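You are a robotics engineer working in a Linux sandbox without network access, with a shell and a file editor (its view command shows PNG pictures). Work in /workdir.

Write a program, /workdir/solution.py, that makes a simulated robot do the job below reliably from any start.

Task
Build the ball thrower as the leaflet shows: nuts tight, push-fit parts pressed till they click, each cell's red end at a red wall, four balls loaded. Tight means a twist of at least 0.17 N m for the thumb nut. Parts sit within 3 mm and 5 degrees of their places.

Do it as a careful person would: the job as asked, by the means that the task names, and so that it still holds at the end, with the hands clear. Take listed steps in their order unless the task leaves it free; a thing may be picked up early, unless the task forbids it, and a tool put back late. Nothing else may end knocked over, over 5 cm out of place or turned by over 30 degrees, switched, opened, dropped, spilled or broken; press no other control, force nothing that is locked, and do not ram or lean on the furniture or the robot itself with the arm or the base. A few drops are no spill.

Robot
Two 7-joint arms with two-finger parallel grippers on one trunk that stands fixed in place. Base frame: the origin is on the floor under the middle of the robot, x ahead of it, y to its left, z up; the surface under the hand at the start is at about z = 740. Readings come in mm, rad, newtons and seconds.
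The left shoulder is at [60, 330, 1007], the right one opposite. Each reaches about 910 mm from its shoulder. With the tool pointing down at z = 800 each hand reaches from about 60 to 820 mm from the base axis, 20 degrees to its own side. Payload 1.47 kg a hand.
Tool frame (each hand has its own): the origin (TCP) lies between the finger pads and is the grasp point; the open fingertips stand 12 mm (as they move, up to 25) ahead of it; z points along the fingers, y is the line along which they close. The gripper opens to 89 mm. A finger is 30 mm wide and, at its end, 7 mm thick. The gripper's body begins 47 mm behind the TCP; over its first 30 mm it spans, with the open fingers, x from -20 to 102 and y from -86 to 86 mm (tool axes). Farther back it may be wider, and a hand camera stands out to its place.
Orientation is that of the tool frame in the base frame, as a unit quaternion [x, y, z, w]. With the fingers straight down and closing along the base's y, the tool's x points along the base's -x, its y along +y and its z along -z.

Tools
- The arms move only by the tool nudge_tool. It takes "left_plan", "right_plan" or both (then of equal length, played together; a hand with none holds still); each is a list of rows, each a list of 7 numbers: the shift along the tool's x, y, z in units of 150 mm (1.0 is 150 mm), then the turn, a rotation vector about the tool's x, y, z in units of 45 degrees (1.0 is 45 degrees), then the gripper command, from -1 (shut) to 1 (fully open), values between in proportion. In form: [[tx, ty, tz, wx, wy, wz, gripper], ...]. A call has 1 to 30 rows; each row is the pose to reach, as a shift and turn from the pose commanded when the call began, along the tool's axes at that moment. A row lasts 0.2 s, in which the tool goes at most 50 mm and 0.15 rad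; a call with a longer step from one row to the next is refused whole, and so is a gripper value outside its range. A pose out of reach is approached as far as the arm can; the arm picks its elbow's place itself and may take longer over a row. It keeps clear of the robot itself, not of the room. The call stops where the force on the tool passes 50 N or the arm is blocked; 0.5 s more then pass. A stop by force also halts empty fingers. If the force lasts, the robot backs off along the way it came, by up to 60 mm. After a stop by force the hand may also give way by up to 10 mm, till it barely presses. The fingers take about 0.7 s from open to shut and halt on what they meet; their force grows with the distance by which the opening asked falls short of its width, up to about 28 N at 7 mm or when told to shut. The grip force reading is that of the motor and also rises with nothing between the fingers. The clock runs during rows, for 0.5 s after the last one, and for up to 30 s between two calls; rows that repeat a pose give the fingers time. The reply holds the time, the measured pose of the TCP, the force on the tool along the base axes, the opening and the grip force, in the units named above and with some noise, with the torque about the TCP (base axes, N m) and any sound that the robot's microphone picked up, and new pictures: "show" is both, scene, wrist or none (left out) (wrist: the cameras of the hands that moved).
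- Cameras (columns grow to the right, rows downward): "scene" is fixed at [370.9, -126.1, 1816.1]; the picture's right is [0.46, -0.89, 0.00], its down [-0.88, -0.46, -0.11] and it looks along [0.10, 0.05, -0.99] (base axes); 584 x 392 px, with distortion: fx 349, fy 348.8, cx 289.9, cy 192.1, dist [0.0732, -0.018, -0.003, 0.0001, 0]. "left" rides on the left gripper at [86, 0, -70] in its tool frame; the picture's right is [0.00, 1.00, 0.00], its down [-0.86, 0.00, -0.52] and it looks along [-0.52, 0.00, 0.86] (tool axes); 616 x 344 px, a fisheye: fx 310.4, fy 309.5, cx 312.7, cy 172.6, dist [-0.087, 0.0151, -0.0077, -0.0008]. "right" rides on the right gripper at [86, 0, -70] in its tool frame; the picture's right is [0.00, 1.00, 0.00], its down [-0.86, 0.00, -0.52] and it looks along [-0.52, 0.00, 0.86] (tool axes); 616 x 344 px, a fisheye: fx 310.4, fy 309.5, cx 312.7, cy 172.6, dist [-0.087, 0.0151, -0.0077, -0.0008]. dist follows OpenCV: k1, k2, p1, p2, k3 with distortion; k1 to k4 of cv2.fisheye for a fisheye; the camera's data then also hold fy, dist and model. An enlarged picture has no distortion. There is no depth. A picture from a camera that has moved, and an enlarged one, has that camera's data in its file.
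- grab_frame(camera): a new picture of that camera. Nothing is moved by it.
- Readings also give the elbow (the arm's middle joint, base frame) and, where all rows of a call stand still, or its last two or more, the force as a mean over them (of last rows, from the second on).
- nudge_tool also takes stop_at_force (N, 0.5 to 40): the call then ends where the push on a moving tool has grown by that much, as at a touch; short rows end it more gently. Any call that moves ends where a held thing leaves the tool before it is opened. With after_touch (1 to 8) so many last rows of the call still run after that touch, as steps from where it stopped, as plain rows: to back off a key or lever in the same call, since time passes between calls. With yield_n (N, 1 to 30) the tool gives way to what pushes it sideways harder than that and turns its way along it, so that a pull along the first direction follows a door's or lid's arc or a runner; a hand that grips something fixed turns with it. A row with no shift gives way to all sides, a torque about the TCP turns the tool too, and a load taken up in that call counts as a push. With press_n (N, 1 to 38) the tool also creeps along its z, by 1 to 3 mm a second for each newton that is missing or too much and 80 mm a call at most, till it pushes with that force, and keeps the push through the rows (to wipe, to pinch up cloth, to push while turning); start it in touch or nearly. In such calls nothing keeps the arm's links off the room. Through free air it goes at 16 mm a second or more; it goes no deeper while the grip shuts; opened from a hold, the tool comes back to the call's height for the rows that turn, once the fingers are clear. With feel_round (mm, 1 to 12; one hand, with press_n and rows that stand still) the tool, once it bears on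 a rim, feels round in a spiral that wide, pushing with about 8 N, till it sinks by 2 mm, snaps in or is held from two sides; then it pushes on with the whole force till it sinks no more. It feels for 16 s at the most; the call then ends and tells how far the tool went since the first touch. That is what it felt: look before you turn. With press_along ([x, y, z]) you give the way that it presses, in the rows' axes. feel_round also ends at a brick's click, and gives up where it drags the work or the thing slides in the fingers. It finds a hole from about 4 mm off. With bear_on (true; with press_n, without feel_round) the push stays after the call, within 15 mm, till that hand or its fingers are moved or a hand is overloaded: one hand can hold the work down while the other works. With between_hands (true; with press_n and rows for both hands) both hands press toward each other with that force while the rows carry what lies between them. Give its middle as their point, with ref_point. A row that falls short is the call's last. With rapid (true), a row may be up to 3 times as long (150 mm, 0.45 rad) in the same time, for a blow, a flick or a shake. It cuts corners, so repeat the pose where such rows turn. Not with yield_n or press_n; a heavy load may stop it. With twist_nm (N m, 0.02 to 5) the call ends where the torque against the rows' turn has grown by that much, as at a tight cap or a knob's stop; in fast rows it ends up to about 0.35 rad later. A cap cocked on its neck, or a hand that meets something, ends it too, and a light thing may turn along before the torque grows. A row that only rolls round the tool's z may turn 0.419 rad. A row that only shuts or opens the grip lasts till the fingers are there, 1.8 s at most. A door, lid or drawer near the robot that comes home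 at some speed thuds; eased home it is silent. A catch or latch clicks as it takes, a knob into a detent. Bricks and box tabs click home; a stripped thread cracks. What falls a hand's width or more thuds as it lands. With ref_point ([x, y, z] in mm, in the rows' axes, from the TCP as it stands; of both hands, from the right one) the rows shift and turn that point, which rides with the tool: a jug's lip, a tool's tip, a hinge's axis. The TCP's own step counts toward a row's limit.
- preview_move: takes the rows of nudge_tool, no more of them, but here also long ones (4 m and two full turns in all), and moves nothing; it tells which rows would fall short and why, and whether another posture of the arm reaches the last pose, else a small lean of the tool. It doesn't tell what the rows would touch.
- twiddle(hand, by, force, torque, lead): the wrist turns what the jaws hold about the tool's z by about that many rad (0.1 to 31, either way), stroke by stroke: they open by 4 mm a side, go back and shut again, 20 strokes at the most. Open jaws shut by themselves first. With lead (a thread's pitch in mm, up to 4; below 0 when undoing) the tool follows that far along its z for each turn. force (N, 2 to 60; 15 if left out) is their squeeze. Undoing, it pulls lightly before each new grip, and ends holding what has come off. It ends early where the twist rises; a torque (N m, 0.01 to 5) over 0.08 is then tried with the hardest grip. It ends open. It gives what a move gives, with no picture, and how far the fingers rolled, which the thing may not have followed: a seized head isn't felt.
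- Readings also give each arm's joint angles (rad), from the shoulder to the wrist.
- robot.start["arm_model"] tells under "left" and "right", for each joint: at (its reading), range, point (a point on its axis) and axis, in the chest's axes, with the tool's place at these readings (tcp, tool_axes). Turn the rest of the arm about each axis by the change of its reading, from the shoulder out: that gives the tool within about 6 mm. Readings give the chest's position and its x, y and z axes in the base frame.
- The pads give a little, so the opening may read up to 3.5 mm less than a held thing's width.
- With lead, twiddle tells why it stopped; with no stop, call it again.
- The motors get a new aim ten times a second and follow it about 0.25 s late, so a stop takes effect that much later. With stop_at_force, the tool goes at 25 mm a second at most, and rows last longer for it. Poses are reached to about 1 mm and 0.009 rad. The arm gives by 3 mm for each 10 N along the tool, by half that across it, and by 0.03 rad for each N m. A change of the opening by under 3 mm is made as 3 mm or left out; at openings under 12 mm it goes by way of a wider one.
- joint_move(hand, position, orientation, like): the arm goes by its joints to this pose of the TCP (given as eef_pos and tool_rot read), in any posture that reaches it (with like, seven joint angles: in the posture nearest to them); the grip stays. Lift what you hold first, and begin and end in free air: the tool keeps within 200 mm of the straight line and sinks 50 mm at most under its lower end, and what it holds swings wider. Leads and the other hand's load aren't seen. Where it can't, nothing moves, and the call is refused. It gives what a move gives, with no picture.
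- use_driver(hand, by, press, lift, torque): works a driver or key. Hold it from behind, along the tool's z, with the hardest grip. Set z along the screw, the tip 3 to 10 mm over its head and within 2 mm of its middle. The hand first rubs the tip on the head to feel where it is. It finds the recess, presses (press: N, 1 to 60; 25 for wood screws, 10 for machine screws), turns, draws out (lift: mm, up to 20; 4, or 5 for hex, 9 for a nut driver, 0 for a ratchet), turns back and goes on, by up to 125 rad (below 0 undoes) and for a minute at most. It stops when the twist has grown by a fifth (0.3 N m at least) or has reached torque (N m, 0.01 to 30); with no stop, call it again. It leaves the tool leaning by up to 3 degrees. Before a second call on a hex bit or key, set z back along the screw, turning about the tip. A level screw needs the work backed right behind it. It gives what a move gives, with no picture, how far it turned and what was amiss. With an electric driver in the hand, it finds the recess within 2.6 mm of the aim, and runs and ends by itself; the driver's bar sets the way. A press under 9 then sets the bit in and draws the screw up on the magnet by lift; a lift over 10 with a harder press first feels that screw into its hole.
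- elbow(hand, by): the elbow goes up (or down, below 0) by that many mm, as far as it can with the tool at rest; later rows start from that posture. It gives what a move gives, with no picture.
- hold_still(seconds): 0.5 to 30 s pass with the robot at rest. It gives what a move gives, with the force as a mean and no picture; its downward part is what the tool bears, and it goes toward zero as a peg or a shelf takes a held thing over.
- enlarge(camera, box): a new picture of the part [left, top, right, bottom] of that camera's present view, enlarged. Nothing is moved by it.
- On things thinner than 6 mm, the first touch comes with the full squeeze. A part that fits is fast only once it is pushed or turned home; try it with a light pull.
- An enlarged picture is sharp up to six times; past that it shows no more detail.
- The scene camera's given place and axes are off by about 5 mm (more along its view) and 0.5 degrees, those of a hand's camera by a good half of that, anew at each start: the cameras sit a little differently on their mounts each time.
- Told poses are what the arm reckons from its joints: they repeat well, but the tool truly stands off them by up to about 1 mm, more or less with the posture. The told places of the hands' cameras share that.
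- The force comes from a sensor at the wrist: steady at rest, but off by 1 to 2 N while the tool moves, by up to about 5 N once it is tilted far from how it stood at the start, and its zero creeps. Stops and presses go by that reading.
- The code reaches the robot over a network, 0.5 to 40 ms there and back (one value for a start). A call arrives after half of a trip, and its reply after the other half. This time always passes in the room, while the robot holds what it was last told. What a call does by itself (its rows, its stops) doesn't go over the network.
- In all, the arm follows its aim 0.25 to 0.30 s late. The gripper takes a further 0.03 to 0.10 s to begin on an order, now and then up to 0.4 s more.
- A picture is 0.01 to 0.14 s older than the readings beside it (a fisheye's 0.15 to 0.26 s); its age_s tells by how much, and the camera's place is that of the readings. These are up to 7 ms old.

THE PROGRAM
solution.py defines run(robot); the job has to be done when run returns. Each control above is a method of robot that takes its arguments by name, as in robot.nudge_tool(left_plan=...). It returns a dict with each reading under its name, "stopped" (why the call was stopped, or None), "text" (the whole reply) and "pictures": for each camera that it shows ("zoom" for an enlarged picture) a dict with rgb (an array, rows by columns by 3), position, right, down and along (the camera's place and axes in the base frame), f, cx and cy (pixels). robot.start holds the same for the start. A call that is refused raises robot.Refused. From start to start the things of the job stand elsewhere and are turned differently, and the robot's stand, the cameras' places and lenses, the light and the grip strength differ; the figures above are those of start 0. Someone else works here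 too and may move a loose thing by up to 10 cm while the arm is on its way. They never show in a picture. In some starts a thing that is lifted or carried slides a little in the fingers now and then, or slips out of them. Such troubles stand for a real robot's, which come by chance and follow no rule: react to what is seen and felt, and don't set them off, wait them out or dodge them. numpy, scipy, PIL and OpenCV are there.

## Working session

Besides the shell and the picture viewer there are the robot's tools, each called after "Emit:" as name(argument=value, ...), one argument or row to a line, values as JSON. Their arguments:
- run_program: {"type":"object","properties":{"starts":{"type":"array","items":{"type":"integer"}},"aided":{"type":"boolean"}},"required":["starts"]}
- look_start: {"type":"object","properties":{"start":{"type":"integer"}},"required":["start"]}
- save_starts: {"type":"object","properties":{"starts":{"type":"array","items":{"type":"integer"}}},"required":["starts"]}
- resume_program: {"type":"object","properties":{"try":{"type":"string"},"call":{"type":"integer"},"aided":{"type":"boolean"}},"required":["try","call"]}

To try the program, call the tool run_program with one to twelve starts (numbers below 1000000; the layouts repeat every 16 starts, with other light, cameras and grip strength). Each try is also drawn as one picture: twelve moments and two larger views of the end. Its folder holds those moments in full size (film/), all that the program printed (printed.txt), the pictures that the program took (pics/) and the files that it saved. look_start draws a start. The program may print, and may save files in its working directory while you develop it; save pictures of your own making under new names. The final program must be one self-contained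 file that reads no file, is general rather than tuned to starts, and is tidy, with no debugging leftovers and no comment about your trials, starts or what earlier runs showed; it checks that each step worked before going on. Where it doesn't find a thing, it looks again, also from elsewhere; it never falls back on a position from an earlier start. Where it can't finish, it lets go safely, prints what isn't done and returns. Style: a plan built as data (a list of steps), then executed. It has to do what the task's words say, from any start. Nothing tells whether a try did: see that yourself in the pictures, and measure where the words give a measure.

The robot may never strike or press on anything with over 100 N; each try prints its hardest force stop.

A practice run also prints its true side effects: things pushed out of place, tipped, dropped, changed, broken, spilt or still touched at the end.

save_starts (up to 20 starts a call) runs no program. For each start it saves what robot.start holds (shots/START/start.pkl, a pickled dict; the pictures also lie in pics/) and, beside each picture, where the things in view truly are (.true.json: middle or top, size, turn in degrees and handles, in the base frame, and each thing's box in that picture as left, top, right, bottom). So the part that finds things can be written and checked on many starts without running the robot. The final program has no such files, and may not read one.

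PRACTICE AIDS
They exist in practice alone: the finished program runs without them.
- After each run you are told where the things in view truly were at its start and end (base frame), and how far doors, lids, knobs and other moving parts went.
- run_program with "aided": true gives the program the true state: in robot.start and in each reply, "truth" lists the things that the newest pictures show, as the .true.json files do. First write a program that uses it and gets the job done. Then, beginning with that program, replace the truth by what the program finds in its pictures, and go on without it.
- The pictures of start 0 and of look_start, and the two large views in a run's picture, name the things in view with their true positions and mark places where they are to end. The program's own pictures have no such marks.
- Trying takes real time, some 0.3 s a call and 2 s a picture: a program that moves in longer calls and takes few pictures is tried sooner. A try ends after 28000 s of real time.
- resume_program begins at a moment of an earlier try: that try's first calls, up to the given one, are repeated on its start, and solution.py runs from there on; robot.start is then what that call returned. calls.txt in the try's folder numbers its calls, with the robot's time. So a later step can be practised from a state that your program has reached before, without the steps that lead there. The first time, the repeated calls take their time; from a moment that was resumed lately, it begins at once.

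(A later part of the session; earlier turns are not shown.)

```bash
cd /workdir; ls; ls dev; wc -l src/*.py; cat build.sh; cat src/50_bench.py
```

```text
build.sh
dev
pics
runs
shots
solution.py
src
start0
D_ball.pk
D_base.pk
D_base2.pk
D_board.pk
D_cell.pk
D_feeder.pk
D_knob.pk
D_motor.pk
D_nut.pk
D_plate.pk
D_servo.pk
D_spacer.pk
D_tube.pk
D_wheel.pk
colours.py
core.py
he_l.pk
leaf.py
lg.sh
lib0.py
loc.py
m_base.py
m_base2.py
m_base3.py
m_fing.py
m_parts.py
measure.py
mkresume.py
old_edges.py
ortho.py
reach.py
sh.py
src_021
src_old
t1.py
t10.py
t11.py
t12.py
t13.py
t14.py
t15.py
t16.py
t17.py
t18.py
t19.py
t2.py
t20.py
t3.py
t4.py
t5.py
t6.py
t7.py
t8.py
tri.py
viz.py
x1.py
x2.py
x3.py
x4.py
x5.py
x6.py
x_blob.py
x_common.py
x_log.py
x_run.py
   10 src/00_head.py
   72 src/10_geometry.py
  208 src/20_shape.py
  136 src/25_parts.py
  124 src/27_kinds.py
   92 src/30_view.py
   77 src/32_fit.py
  138 src/34_find.py
  217 src/40_arm.py
  265 src/50_bench.py
  199 src/55_moves.py
  447 src/60_work.py
 1985 total
#!/bin/bash
cd /workdir; cat src/[0-9]*.py "$@" | python3 -c "import sys; print(sys.stdin.read().rstrip())" > solution.py; python3 -c "import ast;ast.parse(open('solution.py').read())"; wc -l solution.py
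# ---------------------------------------------------------------- what is on the bench

@dataclass(eq=False)
class Thing:
    kind: Kind
    state: str = "lost"    # lost, loose, held or fitted
    pose: Pose = None      # where it was last seen
    flat: bool = True      # whether it lies flat on the mat
    step: Step = None      # the step that it is fitted for
    home: bool = False     # whether it has clicked, or is tight
    missed: list = field(default_factory=list)   # the tool's poses in the grasps that failed on it

    @property
    def solid(self):
        return self.kind.shape, self.pose

    @property
    def middle(self):
        return self.pose(self.kind.shape.middle)

    def corners(self, margin=0.0):
        return self.pose(self.kind.shape.corners(margin))


@dataclass
class Sighting:
    """A part's pose as a picture shows it."""
    kind: Kind
    pose: Pose
    flat: bool
    support: float    # the share of its edges that the picture bears out
    match: float      # the share of its skin that has the right colour
    in_view: float    # the share of its skin that is neither hidden nor outside the picture

    @property
    def merit(self):
        return (self.support + 0.5 * self.match + 0.08 * self.flat) * min(1, 0.3 + self.in_view)

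    @property
    def likely(self):
        edges = self.support / self.kind.usual
        return self.in_view > 0.2 and (edges > 0.62 and self.match > 0.55 or edges > 0.9 and self.match > 0.35)

    @property
    def sure(self):
        return self.likely and self.support > 0.82 * self.kind.usual


class Bench:
    """The mat and the kit, as far as they have been seen."""

    def __init__(self):
        self.base = Thing(BASE)
        self.things = [self.base] + [Thing(step.kind) for step in PLAN]
        self.level = TABLE + 5   # the height of the mat's top
        self.floor = np.stack(np.meshgrid(np.arange(150, 1000, 4.0), np.arange(-800, 800, 4.0)), -1)
        self.bare = np.zeros(self.floor.shape[:2], bool)
        self.mat = self.mat_size = None

    @property
    def grid(self):
        return np.dstack([self.floor, np.full(self.bare.shape, self.level)])

    def those(self, *states, kind=None):
        return [thing for thing in self.things if thing.state in states and kind in (None, thing.kind)]

    def solids(self, *but):
        return [thing.solid for thing in self.those("loose", "fitted") if thing not in but]

    def obstacles(self, part):
        """What the fingers must keep clear of when they take that part."""
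        along = part.pose.R[:, 2]
        pegs = Pose((*part.middle[:2], self.level), turn(Z, np.degrees(np.arctan2(along[1], along[0]))))
        return self.solids(part) + [(PEGS, pegs)] * (part.kind is CELL and abs(along[2]) < 0.2)

    def missing(self):
        return [kind for kind in KINDS if self.those("lost", kind=kind)]

    # ---- the mat

    def note_mat(self, view):
        """Notes where the bare mat shows, and the oblong that all of it fills: its x runs to the right, its y away."""
        grid = self.grid
        green = view.sample(view.gains, grid, MAT) * (unit(view.camera.p - grid)[..., 2] > 0.4) > 0.5
        self.bare |= cv2.morphologyEx(green.astype(np.uint8), cv2.MORPH_OPEN, np.ones((3, 3))) > 0
        count, patches, stats, _ = cv2.connectedComponentsWithStats(cv2.dilate(self.bare.astype(np.uint8), np.ones((5, 5))))
        if count > 1:
            cells = self.floor[(patches == 1 + stats[1:, cv2.CC_STAT_AREA].argmax()) & self.bare]
            middle, size, heading = cv2.minAreaRect(cells.astype(np.float32))
            self.mat = Pose((*middle, self.level), turn(Z, wrap(heading + 90 * (size[0] > size[1]), 180) - 90))
            self.mat_size = np.array([max(size), min(size)])

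    def off_mat(self, points):
        return (abs(self.mat.inverse()(points)[..., :2]) - self.mat_size / 2).max(-1)

    def into_leaflet(self, points):
        """How far the points reach into the room behind the mat, where the leaflet leans."""
        _, back, up = np.moveaxis(self.mat.inverse()(points), -1, 0)
        return back - self.mat_size[1] / 2 - 25 - 0.25 * up

    def fresh_gains(self, view, solids):
        """The view's gains for what is not known yet; wood counts only within the mat, for the table is wooden too."""
        corners = np.array([(-1, -1), (1, -1), (1, 1), (-1, 1), (-1, -1)]) * self.mat_size / 2
        rim = np.vstack([np.linspace([*a, 0], [*b, 0], 40) for a, b in zip(corners, corners[1:])])
        within = cv2.fillPoly(np.zeros(view.size[::-1], np.uint8),
                              [np.clip(view.project(self.mat(rim)), -3000, 3000).astype(np.int32)], 1)
        gains = unexplained(view, solids)
        gains[WOOD][within == 0] = -0.5
        return gains

    def free_spots(self, part):
        """Bare places on the mat with room for the part and for the fingers."""
        taken = ~self.bare
        for thing in self.those("loose", "fitted"):
            if thing is not part:
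                local = thing.pose.inverse()(np.dstack([self.floor, np.full(taken.shape, thing.middle[2])]))
                taken |= ((local > thing.kind.shape.low - 5) & (local < thing.kind.shape.high + 5)).all(-1)
        room = 4 * cv2.distanceTransform((~taken).astype(np.uint8), cv2.DIST_L2, 5)
        spots = []
        while room.max() > part.kind.shape.radius + 8 and len(spots) < 10:
            spots.append(self.grid.reshape(-1, 3)[room.argmax()])
            room[np.linalg.norm(self.floor - spots[-1][:2], axis=-1) < 50] = 0
        return spots

    # ---- the base

    def thrower(self, *but):
        return Assembly(BASE.shape, [(thing.kind.shape, self.base.pose.inverse() * thing.pose)
                                     for thing in self.those("fitted") if thing not in but and thing.kind is not BALL])

    def set_level(self, level):
        for thing in self.those("loose", "fitted"):
            thing.pose = thing.pose.raised(level - self.level)
        self.level = level

    def set_base(self, at, heading):
        """Puts the base, and with it all that is fitted, flat on the mat."""
        pose = Pose((*at[:2], self.level), turn(Z, heading))
        for thing in self.those("fitted"):
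            thing.pose = pose * self.base.pose.inverse() * thing.pose
        self.base.pose, self.base.state = pose, "loose"

    def over_base(self, point):
        return self.base.pose is not None and (abs(self.base.pose.inverse()(point)[:2]) < BASE.shape.high[:2] + 15).all()

    def measure_base(self, view, focus, others, *but):
        """Measures the base round the focus, a point in its frame; others: solids that are in the way.

        A picture tells distances poorly, so its camera is then moved along the line of sight till the base stands on the mat.
        """
        others, thrower = others + self.solids(self.base, *self.those("fitted"), *but), self.thrower(*but)
        near, far = (fit(view, thrower, self.base.pose, (doubt, doubt, 2, 0.2, 0.2, doubt / 3), others, 2 * doubt)
                     for doubt in (2, 7))
        seen, support = far if far[1] > max(near[1] + 0.02, 0.27) else near
        if support < 0.21:
            self.base.state = "lost"
            raise Trouble("the base is not where it was")
        sight = seen(focus) - view.camera.p
        shift = sight * (self.level + focus[2] - seen(focus)[2]) / sight[2]
        view.camera = view.camera.shifted(shift)
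        self.set_base(seen(focus) + shift - turn(Z, seen.heading) @ focus, seen.heading)

    def misfit(self, part, step):
        """How far the part is from that step's place: sideways, upward and in degrees."""
        seat = part.kind.nearest(self.base.pose * step.seat, part.pose)
        off = part.middle - seat(part.kind.shape.middle)
        return float(np.hypot(*off[:2])), float(off[2]), seat.gap(part.pose)[1]

    def seated(self, step):
        """The part that is in that step's seat, or None."""
        for part in self.those("fitted", "loose", kind=step.kind):
            if part.step is step and part.state == "fitted":
                return part
        for part in self.those("loose", kind=step.kind):
            aside, above, askew = self.misfit(part, step)
            if aside < 3.5 and -5 - step.inside < above < step.inside + 1 and askew < 8:
                part.state, part.step = "fitted", step
                return part
        return None

    # ---- the loose parts

    def measure(self, view, kind, guess, others, doubt=3.0):
        """Fits a loose part, both as lying flat on the mat and as propped up."""
        tries = [(guess * Pose(slide * X), (doubt, doubt, doubt, 3, 3, 5), False)
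                 for slide in ((0, -5, 5, -10, 10) if kind is PLATE else (0,))]
        for pose in [laid_flat(kind, pose, view.camera.p, self.level) for pose, _, _ in tries]:
            if pose:
                tries.append((pose, (doubt, doubt, 0.1 if self.base.pose else 4, 0.1, 0.1, 5), True))
        sightings, shape = [], self.thrower() if kind is BASE else kind.shape
        for pose, spread, flat in tries:
            pose, support = fit(view, shape, pose, spread, others, doubt + 2)
            sightings.append(Sighting(kind, pose, flat, support, *agreement(view, shape, pose, others)))
        return max(sightings, key=lambda sighting: sighting.merit)

    def identify(self, view, kind, guess, turns, others):
        """The best reading of an enlarged picture as a part of that kind, somewhere near the guess."""
        gains, ticks = self.fresh_gains(view, others), np.linspace(-1, 1, 41) * kind.shape.radius
        near = guess(kind.coloured) + np.stack(np.meshgrid(ticks, ticks, [0]), -1).reshape(-1, 3)
        guesses = [guess]
        for spot in colour_spots(view, gains, kind, near, 1):
            guesses += [pose for _, pose in colour_poses(view, gains, kind, spot, turns, self.tops(spot))[:2 + len(turns)]]
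            if len(turns) > 1:
                guesses += [pose for _, pose in colour_poses(view, gains, kind, spot, turns, self.tops(spot), True)[:2]]
        best = self.best_of(view, kind, guesses, others)
        if kind.period == 360 and abs(best.pose.R[2, 2]) > 0.9 and best.match > 0.5 and best.support < 0.95 * kind.usual:
            spins = range(0, 360, 20 if kind is FEEDER else 180)
            best = self.best_of(view, kind, [best.pose * Pose(R=turn(Z, spin)) for spin in spins], others)
        return best

    def best_of(self, view, kind, guesses, others):
        return max((self.measure(view, kind, guess, others, 3 + kind.shape.radius / 25) for guess in guesses),
                   key=lambda sighting: sighting.merit)

    def tops(self, spot):
        """The heights at which something may lie there."""
        if self.base.state == "loose" and self.over_base(spot):
            return [self.level, self.level + DECK]
        return [self.level if self.off_mat(spot) < 10 else TABLE]

    def forget_gone(self, view, fingers):
        """Gives up the loose things that the picture plainly shows are no longer in their places."""
        for thing in self.those("loose"):
            steep = unit(view.camera.p - thing.middle)[2] > 0.6
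            if thing is not self.base and steep and view.scale(thing.middle) * thing.kind.shape.radius > 14:
                match, in_view = agreement(view, *thing.solid, [fingers, *self.solids(thing)])
                if in_view > 0.7 and match < 0.25:
                    thing.state = "lost"

    def discover(self, arm, view, tumbled):
        """Looks for the missing things in the arm's wide picture, and checks each find in an enlarged one."""
        for kind in self.missing():
            turns = rests(kind)[:None if tumbled and kind is not BASE else 1]
            others = [arm.fingers, *self.solids(*(self.those("fitted") if kind is BASE else ()))]
            gains, sightings = self.fresh_gains(view, others), []
            grid = self.grid.reshape(-1, 3) + (0 if tumbled else kind.coloured[2]) * Z
            grid = grid[(unit(view.camera.p - grid)[:, 2] > 0.66) & (self.into_leaflet(grid) < 10)
                        & (self.off_mat(grid) < (300 if tumbled else 40))]
            wanted = len(self.those("lost", kind=kind))
            guesses = [colour_poses(view, gains, kind, spot, turns, self.tops(spot))[0]
                       for spot in colour_spots(view, gains, kind, grid, wanted + 2)]
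            if kind is BASE and self.base.pose and view.within(view.project(self.base.middle), 50):
                guesses = [(1, self.base.pose), *((1, guess) for _, guess in guesses)]
            for share, guess in guesses:
                if share > 0.15 and sum(each.sure for each in sightings) < wanted:
                    found = [(kind.shape, each.pose) for each in sightings if each.sure]
                    if clearance(guess(kind.shape.middle)[None], found) > 3:
                        close = arm.look_at(guess(kind.shape.corners(10)))
                        sightings.append(self.identify(close, kind, guess, turns, others + found))
            for sighting in sorted(sightings, key=lambda each: -each.merit):
                self.adopt(sighting)

    def adopt(self, sighting):
        kind, middle = sighting.kind, sighting.pose(sighting.kind.shape.middle)
        lost = self.those("lost", kind=kind)
        if not (lost and sighting.likely and sighting.in_view > 0.65):
            return
        if kind is BASE:
            self.set_level(self.level if self.base.pose else sighting.pose.p[2])
            self.set_base(sighting.pose.p, sighting.pose.heading)
        elif clearance(middle[None], self.solids()) > 1:
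            thing = min(lost, key=lambda thing: np.linalg.norm(thing.middle - middle) if thing.pose else np.inf)
            thing.state, thing.pose, thing.flat = "loose", sighting.pose, sighting.flat
```

```bash
cd /workdir; cat src/60_work.py
```

```text
# ---------------------------------------------------------------- the work

@dataclass
class Load:
    """A part in a hand."""
    part: Thing
    grasp: Grasp
    pose: Pose            # in the tool's frame
    support: float = 0    # the share of its edges that showed when it was gripped

    @property
    def shape(self):
        """The part's shape as it looks in the fingers."""
        kind, share = self.part.kind, (self.grasp.arm.width + 0.7) / self.grasp.width
        return Squashed(kind.shape, self.pose.R[1], share) if kind in (WHEEL, BALL) else kind.shape


class Builder:
    def __init__(self, robot):
        readings = dict(robot.start)
        self.arms = [Arm(robot, side, readings) for side in ("left", "right")]
        self.bench = Bench()
        self.planner = Planner(self.bench, self.arms)
        self.load = None
        self.lookout = None   # the arm, and its pose in the base's frame, from which the balls are counted
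        self.empty = None     # how green the balls' places looked from there before any was loaded

    # ---- moving about

    def park(self, arm):
        goal = Pose(arm.shoulder + [300, -30 if arm.sign > 0 else 0, 0], down(45 * arm.sign))
        if arm.aim.gap(goal)[0] > 10:
            if arm.aim.p[2] < goal.p[2] - 40 or self.bench.those("fitted"):
                arm.move(*self.planner.route(arm, goal))
            arm.swing(goal)

    def travel(self, arm, goal, opening=None):
        """Takes a hand to the goal, with the other one out of its way; with no opening given it carries the load."""
        self.park(self.arms[arm.sign > 0])
        if opening is None:
            arm.go(*self.planner.route(arm, goal, (self.load.part.kind.shape, self.load.pose)), rest=2)
            if not arm.holds(self.load.grasp.width):
                raise Trouble("it has slipped in the fingers")
        else:
            if abs(arm.angles[2]) > 0.45:
                self.park(arm)
            arm.opening = min(opening, FULL_OPENING)
            arm.go(*self.planner.route(arm, goal), rest=2)

    # ---- looking about

    def look_round(self, arm, tumbled):
        view = arm.look()
        if not arm.calibrated and arm.opening == FULL_OPENING:
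            arm.calibrate(view)
        self.bench.note_mat(view)
        self.bench.forget_gone(view, arm.fingers)
        self.bench.discover(arm, view, tumbled)

    def search(self, places, tumbled, enough):
        """Looks at one place after another, each a point and the distance to see it from, till enough() is true."""
        eyes = []
        for point, distance in places:
            if enough():
                return
            try:
                arm, tool = self.planner.viewpoint(point, distance, [eye for at, eye in eyes if np.allclose(at, point)])
                eyes.append((point, tool(CAMERA.p)))
                self.travel(arm, tool, FULL_OPENING)
            except Trouble:
                continue
            self.look_round(arm, tumbled)

    def mat_points(self, xs, ys):
        return [self.bench.mat([*(self.bench.mat_size / 2 * (x, y)), 0]) for y in ys for x in xs]

    def survey(self):
        """Finds the mat, and on it the base and all the parts."""
        bench = self.bench
        for arm in self.arms:
            arm.calibrate(arm.lens)
            bench.note_mat(arm.lens)
            self.park(arm)
            bench.note_mat(arm.look())
        if bench.mat is None:
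            raise DeadEnd("the mat is nowhere to be seen")
        places = [(point, 340) for point in self.mat_points((0, -0.6, 0.6), (0,))]
        places += [(point, 270) for point in self.mat_points((0.6, 0, -0.6), (-0.5, 0.5))]
        self.search(places, False, lambda: not bench.missing())

    def gauge(self, arm):
        """Touches the base between the motors' cups, which tells the mat's height, and sets the arm's camera right by it."""
        bench, spot, reach = self.bench, np.array([0, -50, DECK]), finger_reach(0) - 0.6
        tools = Pose.stack([Pose(bench.base.pose(spot) + (reach + 8) * Z, down(yaw)) for yaw in range(0, 360, 15)])
        _, tool = self.planner.stand(tools, 0, bench.solids(), [arm])
        self.travel(arm, tool.raised(25), 0)
        view = arm.look_at(bench.base.corners())
        bench.measure_base(view, spot, [arm.fingers])
        touched = arm.creep(tool, tool.raised(-16), force=3)
        level = arm.pose.p[2] - reach - DECK
        arm.go(tool.raised(25), pace=15)
        if not touched or level > bench.level + 7:
            bench.base.state = "lost"
            raise Trouble("the fingertips did not meet the base's top")
        bench.set_level(level)
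        bench.measure_base(view, spot, [(hand_shape(0, False), tool.raised(25))])
        arm.mount, arm.level = view.told.inverse() * view.camera, level
        bench.set_level(np.mean([each.level for each in self.arms if each.level]))

    def find(self, kind):
        """Makes sure that a loose thing of that kind is known: else looks all over the mat and round it."""
        def found():
            return self.bench.those("loose", kind=kind)

        places = [(point, 300) for point in self.mat_points((0, -0.6, 0.6), (0,)) * 2]
        places += [(point, 230) for point in self.mat_points((0.9, 0.45, 0, -0.45, -0.9), (-0.6, 0.6))]
        places += [(point, 280) for point in self.mat_points((1.3, 0.5, -0.5, -1.3), (-1.4,)) + self.mat_points((-1.3, 1.3), (0.5,))]
        self.search(places, True, found)
        if not found():
            raise DeadEnd(f"no {kind.name} is to be seen")

    # ---- taking and leaving parts

    def locate(self, arm, part):
        """Measures a loose part from where the hand is."""
        bench, others = self.bench, [arm.fingers, *self.bench.solids(part)]
        view = arm.look_at(part.corners(10))
        seen = bench.measure(view, part.kind, part.pose, others)
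        if not seen.sure:
            seen = bench.identify(view, part.kind, part.pose, rests(part.kind), others)
        if not seen.likely:
            part.state = "lost"
            raise Trouble(f"the {part.kind.name} is not where it was")
        part.pose, part.flat = part.kind.nearest(seen.pose, part.pose), seen.flat

    def pick(self, part, grasp):
        """Grips the part, unless it turns out to lie so differently that the grasp has to be chosen anew."""
        arm, kind, openings = grasp.arm, part.kind, (grasp.width, grasp.width + 14)
        tool, part.pose = grasp.source * grasp.hold, grasp.source
        lowest = tool(hand_shape(round(openings[1])).points)[:, 2].min()
        self.travel(arm, tool.raised(part.pose(kind.shape.points)[:, 2].max() + 15 - lowest), openings[1])
        self.look_round(arm, False)
        if part.state == "lost" or part.pose.gap(grasp.source)[0] > 20:
            raise Trouble(f"the {kind.name} is not where it was")
        self.locate(arm, part)
        tool = part.pose * grasp.hold
        moved, turned = part.pose.gap(grasp.source)
        if moved > 6 or turned > 8 or self.planner.crowding(tool, openings, self.bench.obstacles(part)) == np.inf:
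            return False
        arm.creep(tool.raised(arm.pose.p[2] - tool.p[2] - 5), tool, pace=5, force=6)
        if arm.pose.gap(tool)[0] > 3:
            part.missed.append(tool)
            raise Trouble(f"the fingers met something on their way to the {kind.name}")
        arm.grip(0)
        if not arm.holds(grasp.width):
            part.missed.append(tool)
            arm.grip(openings[1])
            raise Trouble(f"the fingers did not close on the {kind.name}")
        held = arm.pose.inverse() * part.pose
        held.p[1] = (held * grasp.hold).inverse()(held.p)[1]
        part.state, part.home, self.load = "held", False, Load(part, grasp, held)
        loose = 0.05 if part.flat else 1
        pose, self.load.support = fit(arm.look_at(part.corners(10)), self.load.shape, arm.pose * held,
                                      (1.5, 1.5, loose, loose, loose, 0.5), [arm.fingers, *self.bench.solids()])
        self.load.pose = arm.pose.inverse() * pose
        return True

    def check_load(self, view):
        """Measures how the part sits in the fingers; it may have slid since it was gripped."""
        load, arm = self.load, self.load.grasp.arm
        guess, others = arm.pose * load.pose, [arm.fingers, *self.bench.solids()]
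        pose, support = fit(view, load.shape, guess, (1.5, 1, 0.05, 0.3, 0.05, 0.4), others, axes=arm.pose.R)
        if pose.gap(guess)[0] > 0.6 or support < 0.8 * load.support:
            slid, better = fit(view, load.shape, guess, (3, 1, 4, 0.5, 5, 0.5), others, 8, arm.pose.R)
            pose = slid if better > support + 0.03 else pose
        load.part.pose, load.pose = pose, arm.pose.inverse() * pose

    def release(self):
        """Opens the fingers and lifts them clear."""
        load, arm = self.load, self.load.grasp.arm
        arm.grip(load.grasp.width + 8)
        load.part.state, load.part.pose, self.load = "loose", arm.pose * load.pose, None
        arm.move(arm.aim.raised(35), pace=15, rest=2)

    def lay_down(self, target):
        load, arm = self.load, self.load.grasp.arm
        self.travel(arm, target.raised(20) * load.pose.inverse())
        self.check_load(arm.look_at((arm.pose * load.pose)(load.part.kind.shape.corners(15))))
        arm.creep(target.raised(12) * load.pose.inverse(), target.raised(-6) * load.pose.inverse(), force=3)
        self.release()

    # ---- fitting parts

    def look_at_seat(self, arm, part, step):
        """A picture of the part and of the base round its seat, in which the base is measured anew."""
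        around = self.bench.base.pose(np.add(step.place, 50 * np.array([X, Y, -X, -Y])) * (1, 1, 0) + DECK * Z)
        view = arm.look_at(np.vstack([part.corners(10), around]))
        self.bench.measure_base(view, np.array(step.place), [arm.fingers, part.solid], part)
        return view

    def tuck_in(self, arm, step, seat, goal):
        """Sets one end of a cell in first and slides it to its wall, so that the other end clears the other wall."""
        def tilted(along, back, height=step.entry - 5):
            return goal.changed(np.r_[height * Z - back * along, np.cross(Z, along) * np.radians(9)], seat.p + 32 * along - 5 * Z)

        along = min((seat.R[:, 2], -seat.R[:, 2]), key=lambda along: arm.strain(tilted(along, 0)))
        arm.creep(tilted(along, 3, step.entry + 3))
        arm.creep(tilted(along, 3), force=3)
        arm.creep(tilted(along, -4), pace=0.5, force=2)
        goal = goal.shifted(((arm.pose.p - tilted(along, 0).p) @ along - 0.4) * along)
        arm.creep(goal.raised(step.entry - 5), pace=1)
        return goal

    def insert(self, arm, step, seat, feel):
        """Lowers the held part into its seat, feeling that far round if it stands on a rim. Tells whether it went in."""
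        goal = seat * self.load.pose.inverse()

        def height():
            return arm.pose.p[2] - goal.p[2]

        def outside():
            return height() > step.inside and not arm.clicked

        if step.kind is CELL:
            goal = self.tuck_in(arm, step, seat, goal)
            arm.creep(goal.raised(-2), pace=2)
        elif not arm.creep(goal.raised(step.entry + 6), goal.raised(step.entry + 3)):
            arm.creep(goal.raised(step.entry + 1.5), goal.raised(-2), pace=3 if step.entry > 20 else 2)
        if height() > step.entry + 3:
            return False
        while outside():
            before = height()
            arm.press(7)
            if height() > before - 1:
                break
            if outside():
                arm.creep(arm.pose.raised(-2 - height()))
        if outside():
            arm.press(22 if step.finish == "push" else 10, feel)
        if step.finish == "push" and not outside() and not arm.clicked:
            arm.press(22)
        went_in = not outside()
        arm.press(1)
        return went_in

    def fit_load(self, step):
        """Carries the held part to its seat, sets it in and lets go."""
        load, arm, part = self.load, self.load.grasp.arm, self.load.part
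        for feel in (2, 3.5, 5):
            seat = part.kind.nearest(self.bench.base.pose * step.handover, load.grasp.target)
            self.travel(arm, seat.raised(step.entry + 9) * load.pose.inverse())
            part.pose = arm.pose * load.pose
            self.check_load(self.look_at_seat(arm, part, step))
            seat, arm.clicked = part.kind.nearest(self.bench.base.pose * step.handover, part.pose), False
            if step.fall:
                return self.drop_in(step, seat)
            if self.insert(arm, step, seat, feel):
                break
            arm.go(arm.pose.raised(step.entry + 9 - (arm.pose * load.pose).p[2] + seat.p[2]), pace=5)
        else:
            self.bench.base.state = "lost"
            raise Trouble("it would not go in")
        self.release()
        part.home = arm.clicked or step.finish == "rest"
        self.inspect(arm, part, step)

    def inspect(self, arm, part, step):
        """Checks that the part is in its seat, if need be from other sides. Returns its height over its place."""
        bench, kind, eyes = self.bench, part.kind, []
        guess = bench.base.pose.inverse() * kind.nearest(bench.base.pose * step.seat, part.pose)
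        guess = guess.raised(np.clip(bench.misfit(part, step)[1], 0, step.inside))
        for _ in range(3):
            if eyes:
                arm, tool = self.planner.viewpoint(part.middle, 170, eyes)
                self.travel(arm, tool, FULL_OPENING)
            view, others = self.look_at_seat(arm, part, step), [arm.fingers, *bench.solids(part)]
            eyes.append(view.camera.p)
            pose, support = fit(view, kind.shape, bench.base.pose * guess, (0.5, 0.5, 3, 1, 1, 1), others, 6)
            seen = Sighting(kind, pose, False, support, *agreement(view, kind.shape, pose, others))
            if seen.likely:
                part.state, part.pose, part.flat = "loose", pose, False
                if bench.seated(step) is part:
                    return bench.misfit(part, step)[1]
        part.state, part.home = "loose" if seen.likely else "lost", False
        raise Trouble("it is not in its seat")

    def press_home(self, part):
        """Presses a part that sits in its seat with the fingertips, till it clicks or sinks no more."""
        arm, tool = self.planner.fingertips(part)
        self.travel(arm, tool.raised(25), part.step.top[2])
        self.inspect(arm, part, part.step)
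        _, tool = self.planner.fingertips(part, [arm])
        self.travel(arm, tool.raised(8), part.step.top[2])
        arm.clicked = False
        if not arm.creep(tool.raised(4), tool.raised(-5), pace=2):
            raise Trouble("the fingertips did not meet it")
        for force in (30, 37):
            if not arm.clicked:
                arm.press(force)
        arm.press(1)
        arm.move(arm.aim.raised(35), pace=15, rest=2)
        part.home = self.inspect(arm, part, part.step) < (3 if arm.clicked else 1.5)

    def screw_home(self, part):
        """Turns a nut down its stud stroke by stroke, and then till it is tight."""
        grip, step = NUT.grips[0], part.step

        def gripping(yaw):
            return Pose(part.pose(grip.point) + (finger_reach(grip.width) - 5) * Z, down(yaw))

        arm, tool = self.planner.stand(Pose.stack([gripping(yaw) for yaw in range(0, 360, 15)]), grip.width + 9,
                                       self.bench.solids(part))
        self.travel(arm, tool.raised(20), grip.width + 9)
        for _ in range(16):
            arm.roll(arm.roll_room()[0])
            arm.play([arm.aim] * 2)
            tool = arm.pose
            height = self.inspect(arm, part, step)
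            if arm.pose.gap(tool)[0] > 5:
                return
            arm.creep(gripping(lean_and_yaw(tool.R)[1]), pace=5, force=6)
            arm.grip(0)
            if not arm.holds(grip.width):
                arm.grip(grip.width + 9)
                raise Trouble("the fingers did not close on it")
            stroke = arm.roll_room()[1]
            if arm.roll(stroke, sink=stroke / (2 * np.pi) + 0.5 * (height > 5.5), twist_nm=0.25)["stopped"]:
                arm.play([arm.aim] * 3)
                for _ in range(8):
                    if -arm.twist < TIGHT and arm.roll_room()[1] > 0:
                        arm.roll(0.08, pace=0.03)
            tight = -arm.twist >= TIGHT
            arm.grip(grip.width + 9)
            if tight:
                arm.move(arm.aim.raised(30), pace=15, rest=2)
                part.home = self.inspect(arm, part, step) < 2
                return
        raise Trouble("it does not come tight")

    # ---- loading the balls

    def look_at_tube(self):
        """How green each ball's place looks from the front."""
        bench, base = self.bench, self.bench.base.pose
        if self.lookout is None:
            arm, tool = self.planner.viewpoint(base((0, 6, 135)), 220, along=base.R @ (0, 0.77, -0.64))
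            self.lookout = arm, base.inverse() * tool
        arm, tool = self.lookout
        self.travel(arm, base * tool, FULL_OPENING)
        view, others = arm.look(), [arm.fingers, *bench.solids(*bench.those("fitted", kind=BALL))]
        return {step: greenness(view, base(step.place), others) for step in PLAN if step.fall}

    def drop_in(self, step, handover):
        """Lets the held ball fall into the funnel, and sees which of the places have turned greener since they were empty."""
        ball, bench = self.load.part, self.bench
        self.load.grasp.arm.creep(handover * self.load.pose.inverse())
        self.release()
        ball.state = "lost"
        for each, green in self.look_at_tube().items():
            if green > self.empty[each] + 0.09 and not self.done(each) and bench.those("lost", kind=BALL):
                ball = ball if ball.state == "lost" else bench.those("lost", kind=BALL)[0]
                ball.state, ball.pose, ball.step, ball.home = "fitted", bench.base.pose * each.seat, each, True
        if not self.done(step):
            raise Trouble("it is not to be seen in the thrower")

    # ---- the plan

    def let_go(self):
        """Puts back what is still in a hand, and lifts the hands clear."""
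        load = self.load
        if load:
            arm = load.grasp.arm
            try:
                if arm.holds(load.grasp.width):
                    self.lay_down(load.grasp.source)
            finally:
                if self.load and not arm.holds(load.grasp.width):
                    load.part.state, load.part.pose, self.load = "lost", arm.pose * load.pose, None

    def recover(self):
        """After a mishap: frees the hand, and looks for what has gone round where it was last."""
        self.let_go()
        for thing in self.bench.those("lost"):
            if thing.pose:
                spot = np.r_[thing.middle[:2], self.bench.level]
                self.search([(spot, 250), (spot, 320)], True, lambda: thing.kind not in self.bench.missing())

    def advance(self, step, patient):
        """Does the next thing that the step needs."""
        self.find(BASE)
        for arm in self.arms[::-1]:
            if arm.level is None:
                self.gauge(arm)
        if step.fall and self.empty is None:
            self.empty = self.look_at_tube()
        part = self.bench.seated(step)
        if part is None:
            self.find(step.kind)
            part, grasp, direct = self.planner.next_move(step, patient)
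            if self.pick(part, grasp):
                self.fit_load(step) if direct else self.lay_down(grasp.target)
        elif step.finish == "screw":
            self.screw_home(part)
        elif step.top:
            self.press_home(part)
        else:
            part.home = True

    def done(self, step):
        return any(part.step is step and part.home for part in self.bench.those("fitted"))

    def carry_out(self, step):
        mishap = False
        for attempt in range(14):
            if self.done(step):
                break
            try:
                if mishap:
                    self.recover()
                mishap = False
                self.advance(step, patient=attempt < 4)
            except Trouble as trouble:
                print(f"{step.name}: {trouble}")
                mishap = True
        if not self.done(step):
            raise DeadEnd(f"giving up on the {step.name}")
        part = self.bench.seated(step)
        part.pose = part.kind.nearest(self.bench.base.pose * step.seat, part.pose)

    def build(self, plan):
        try:
            self.survey()
            for step in plan:
                self.carry_out(step)
        except (Trouble, DeadEnd) as trouble:
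            print(trouble)
        for tidy in (self.let_go, *(functools.partial(self.park, arm) for arm in self.arms)):
            try:
                tidy()
            except Trouble as trouble:
                print(trouble)
        undone = [step.name for step in plan if not self.done(step)]
        print("Not done: " + ", ".join(undone) if undone else "The thrower is built and loaded.")


def run(robot):
    Builder(robot).build(PLAN)
```

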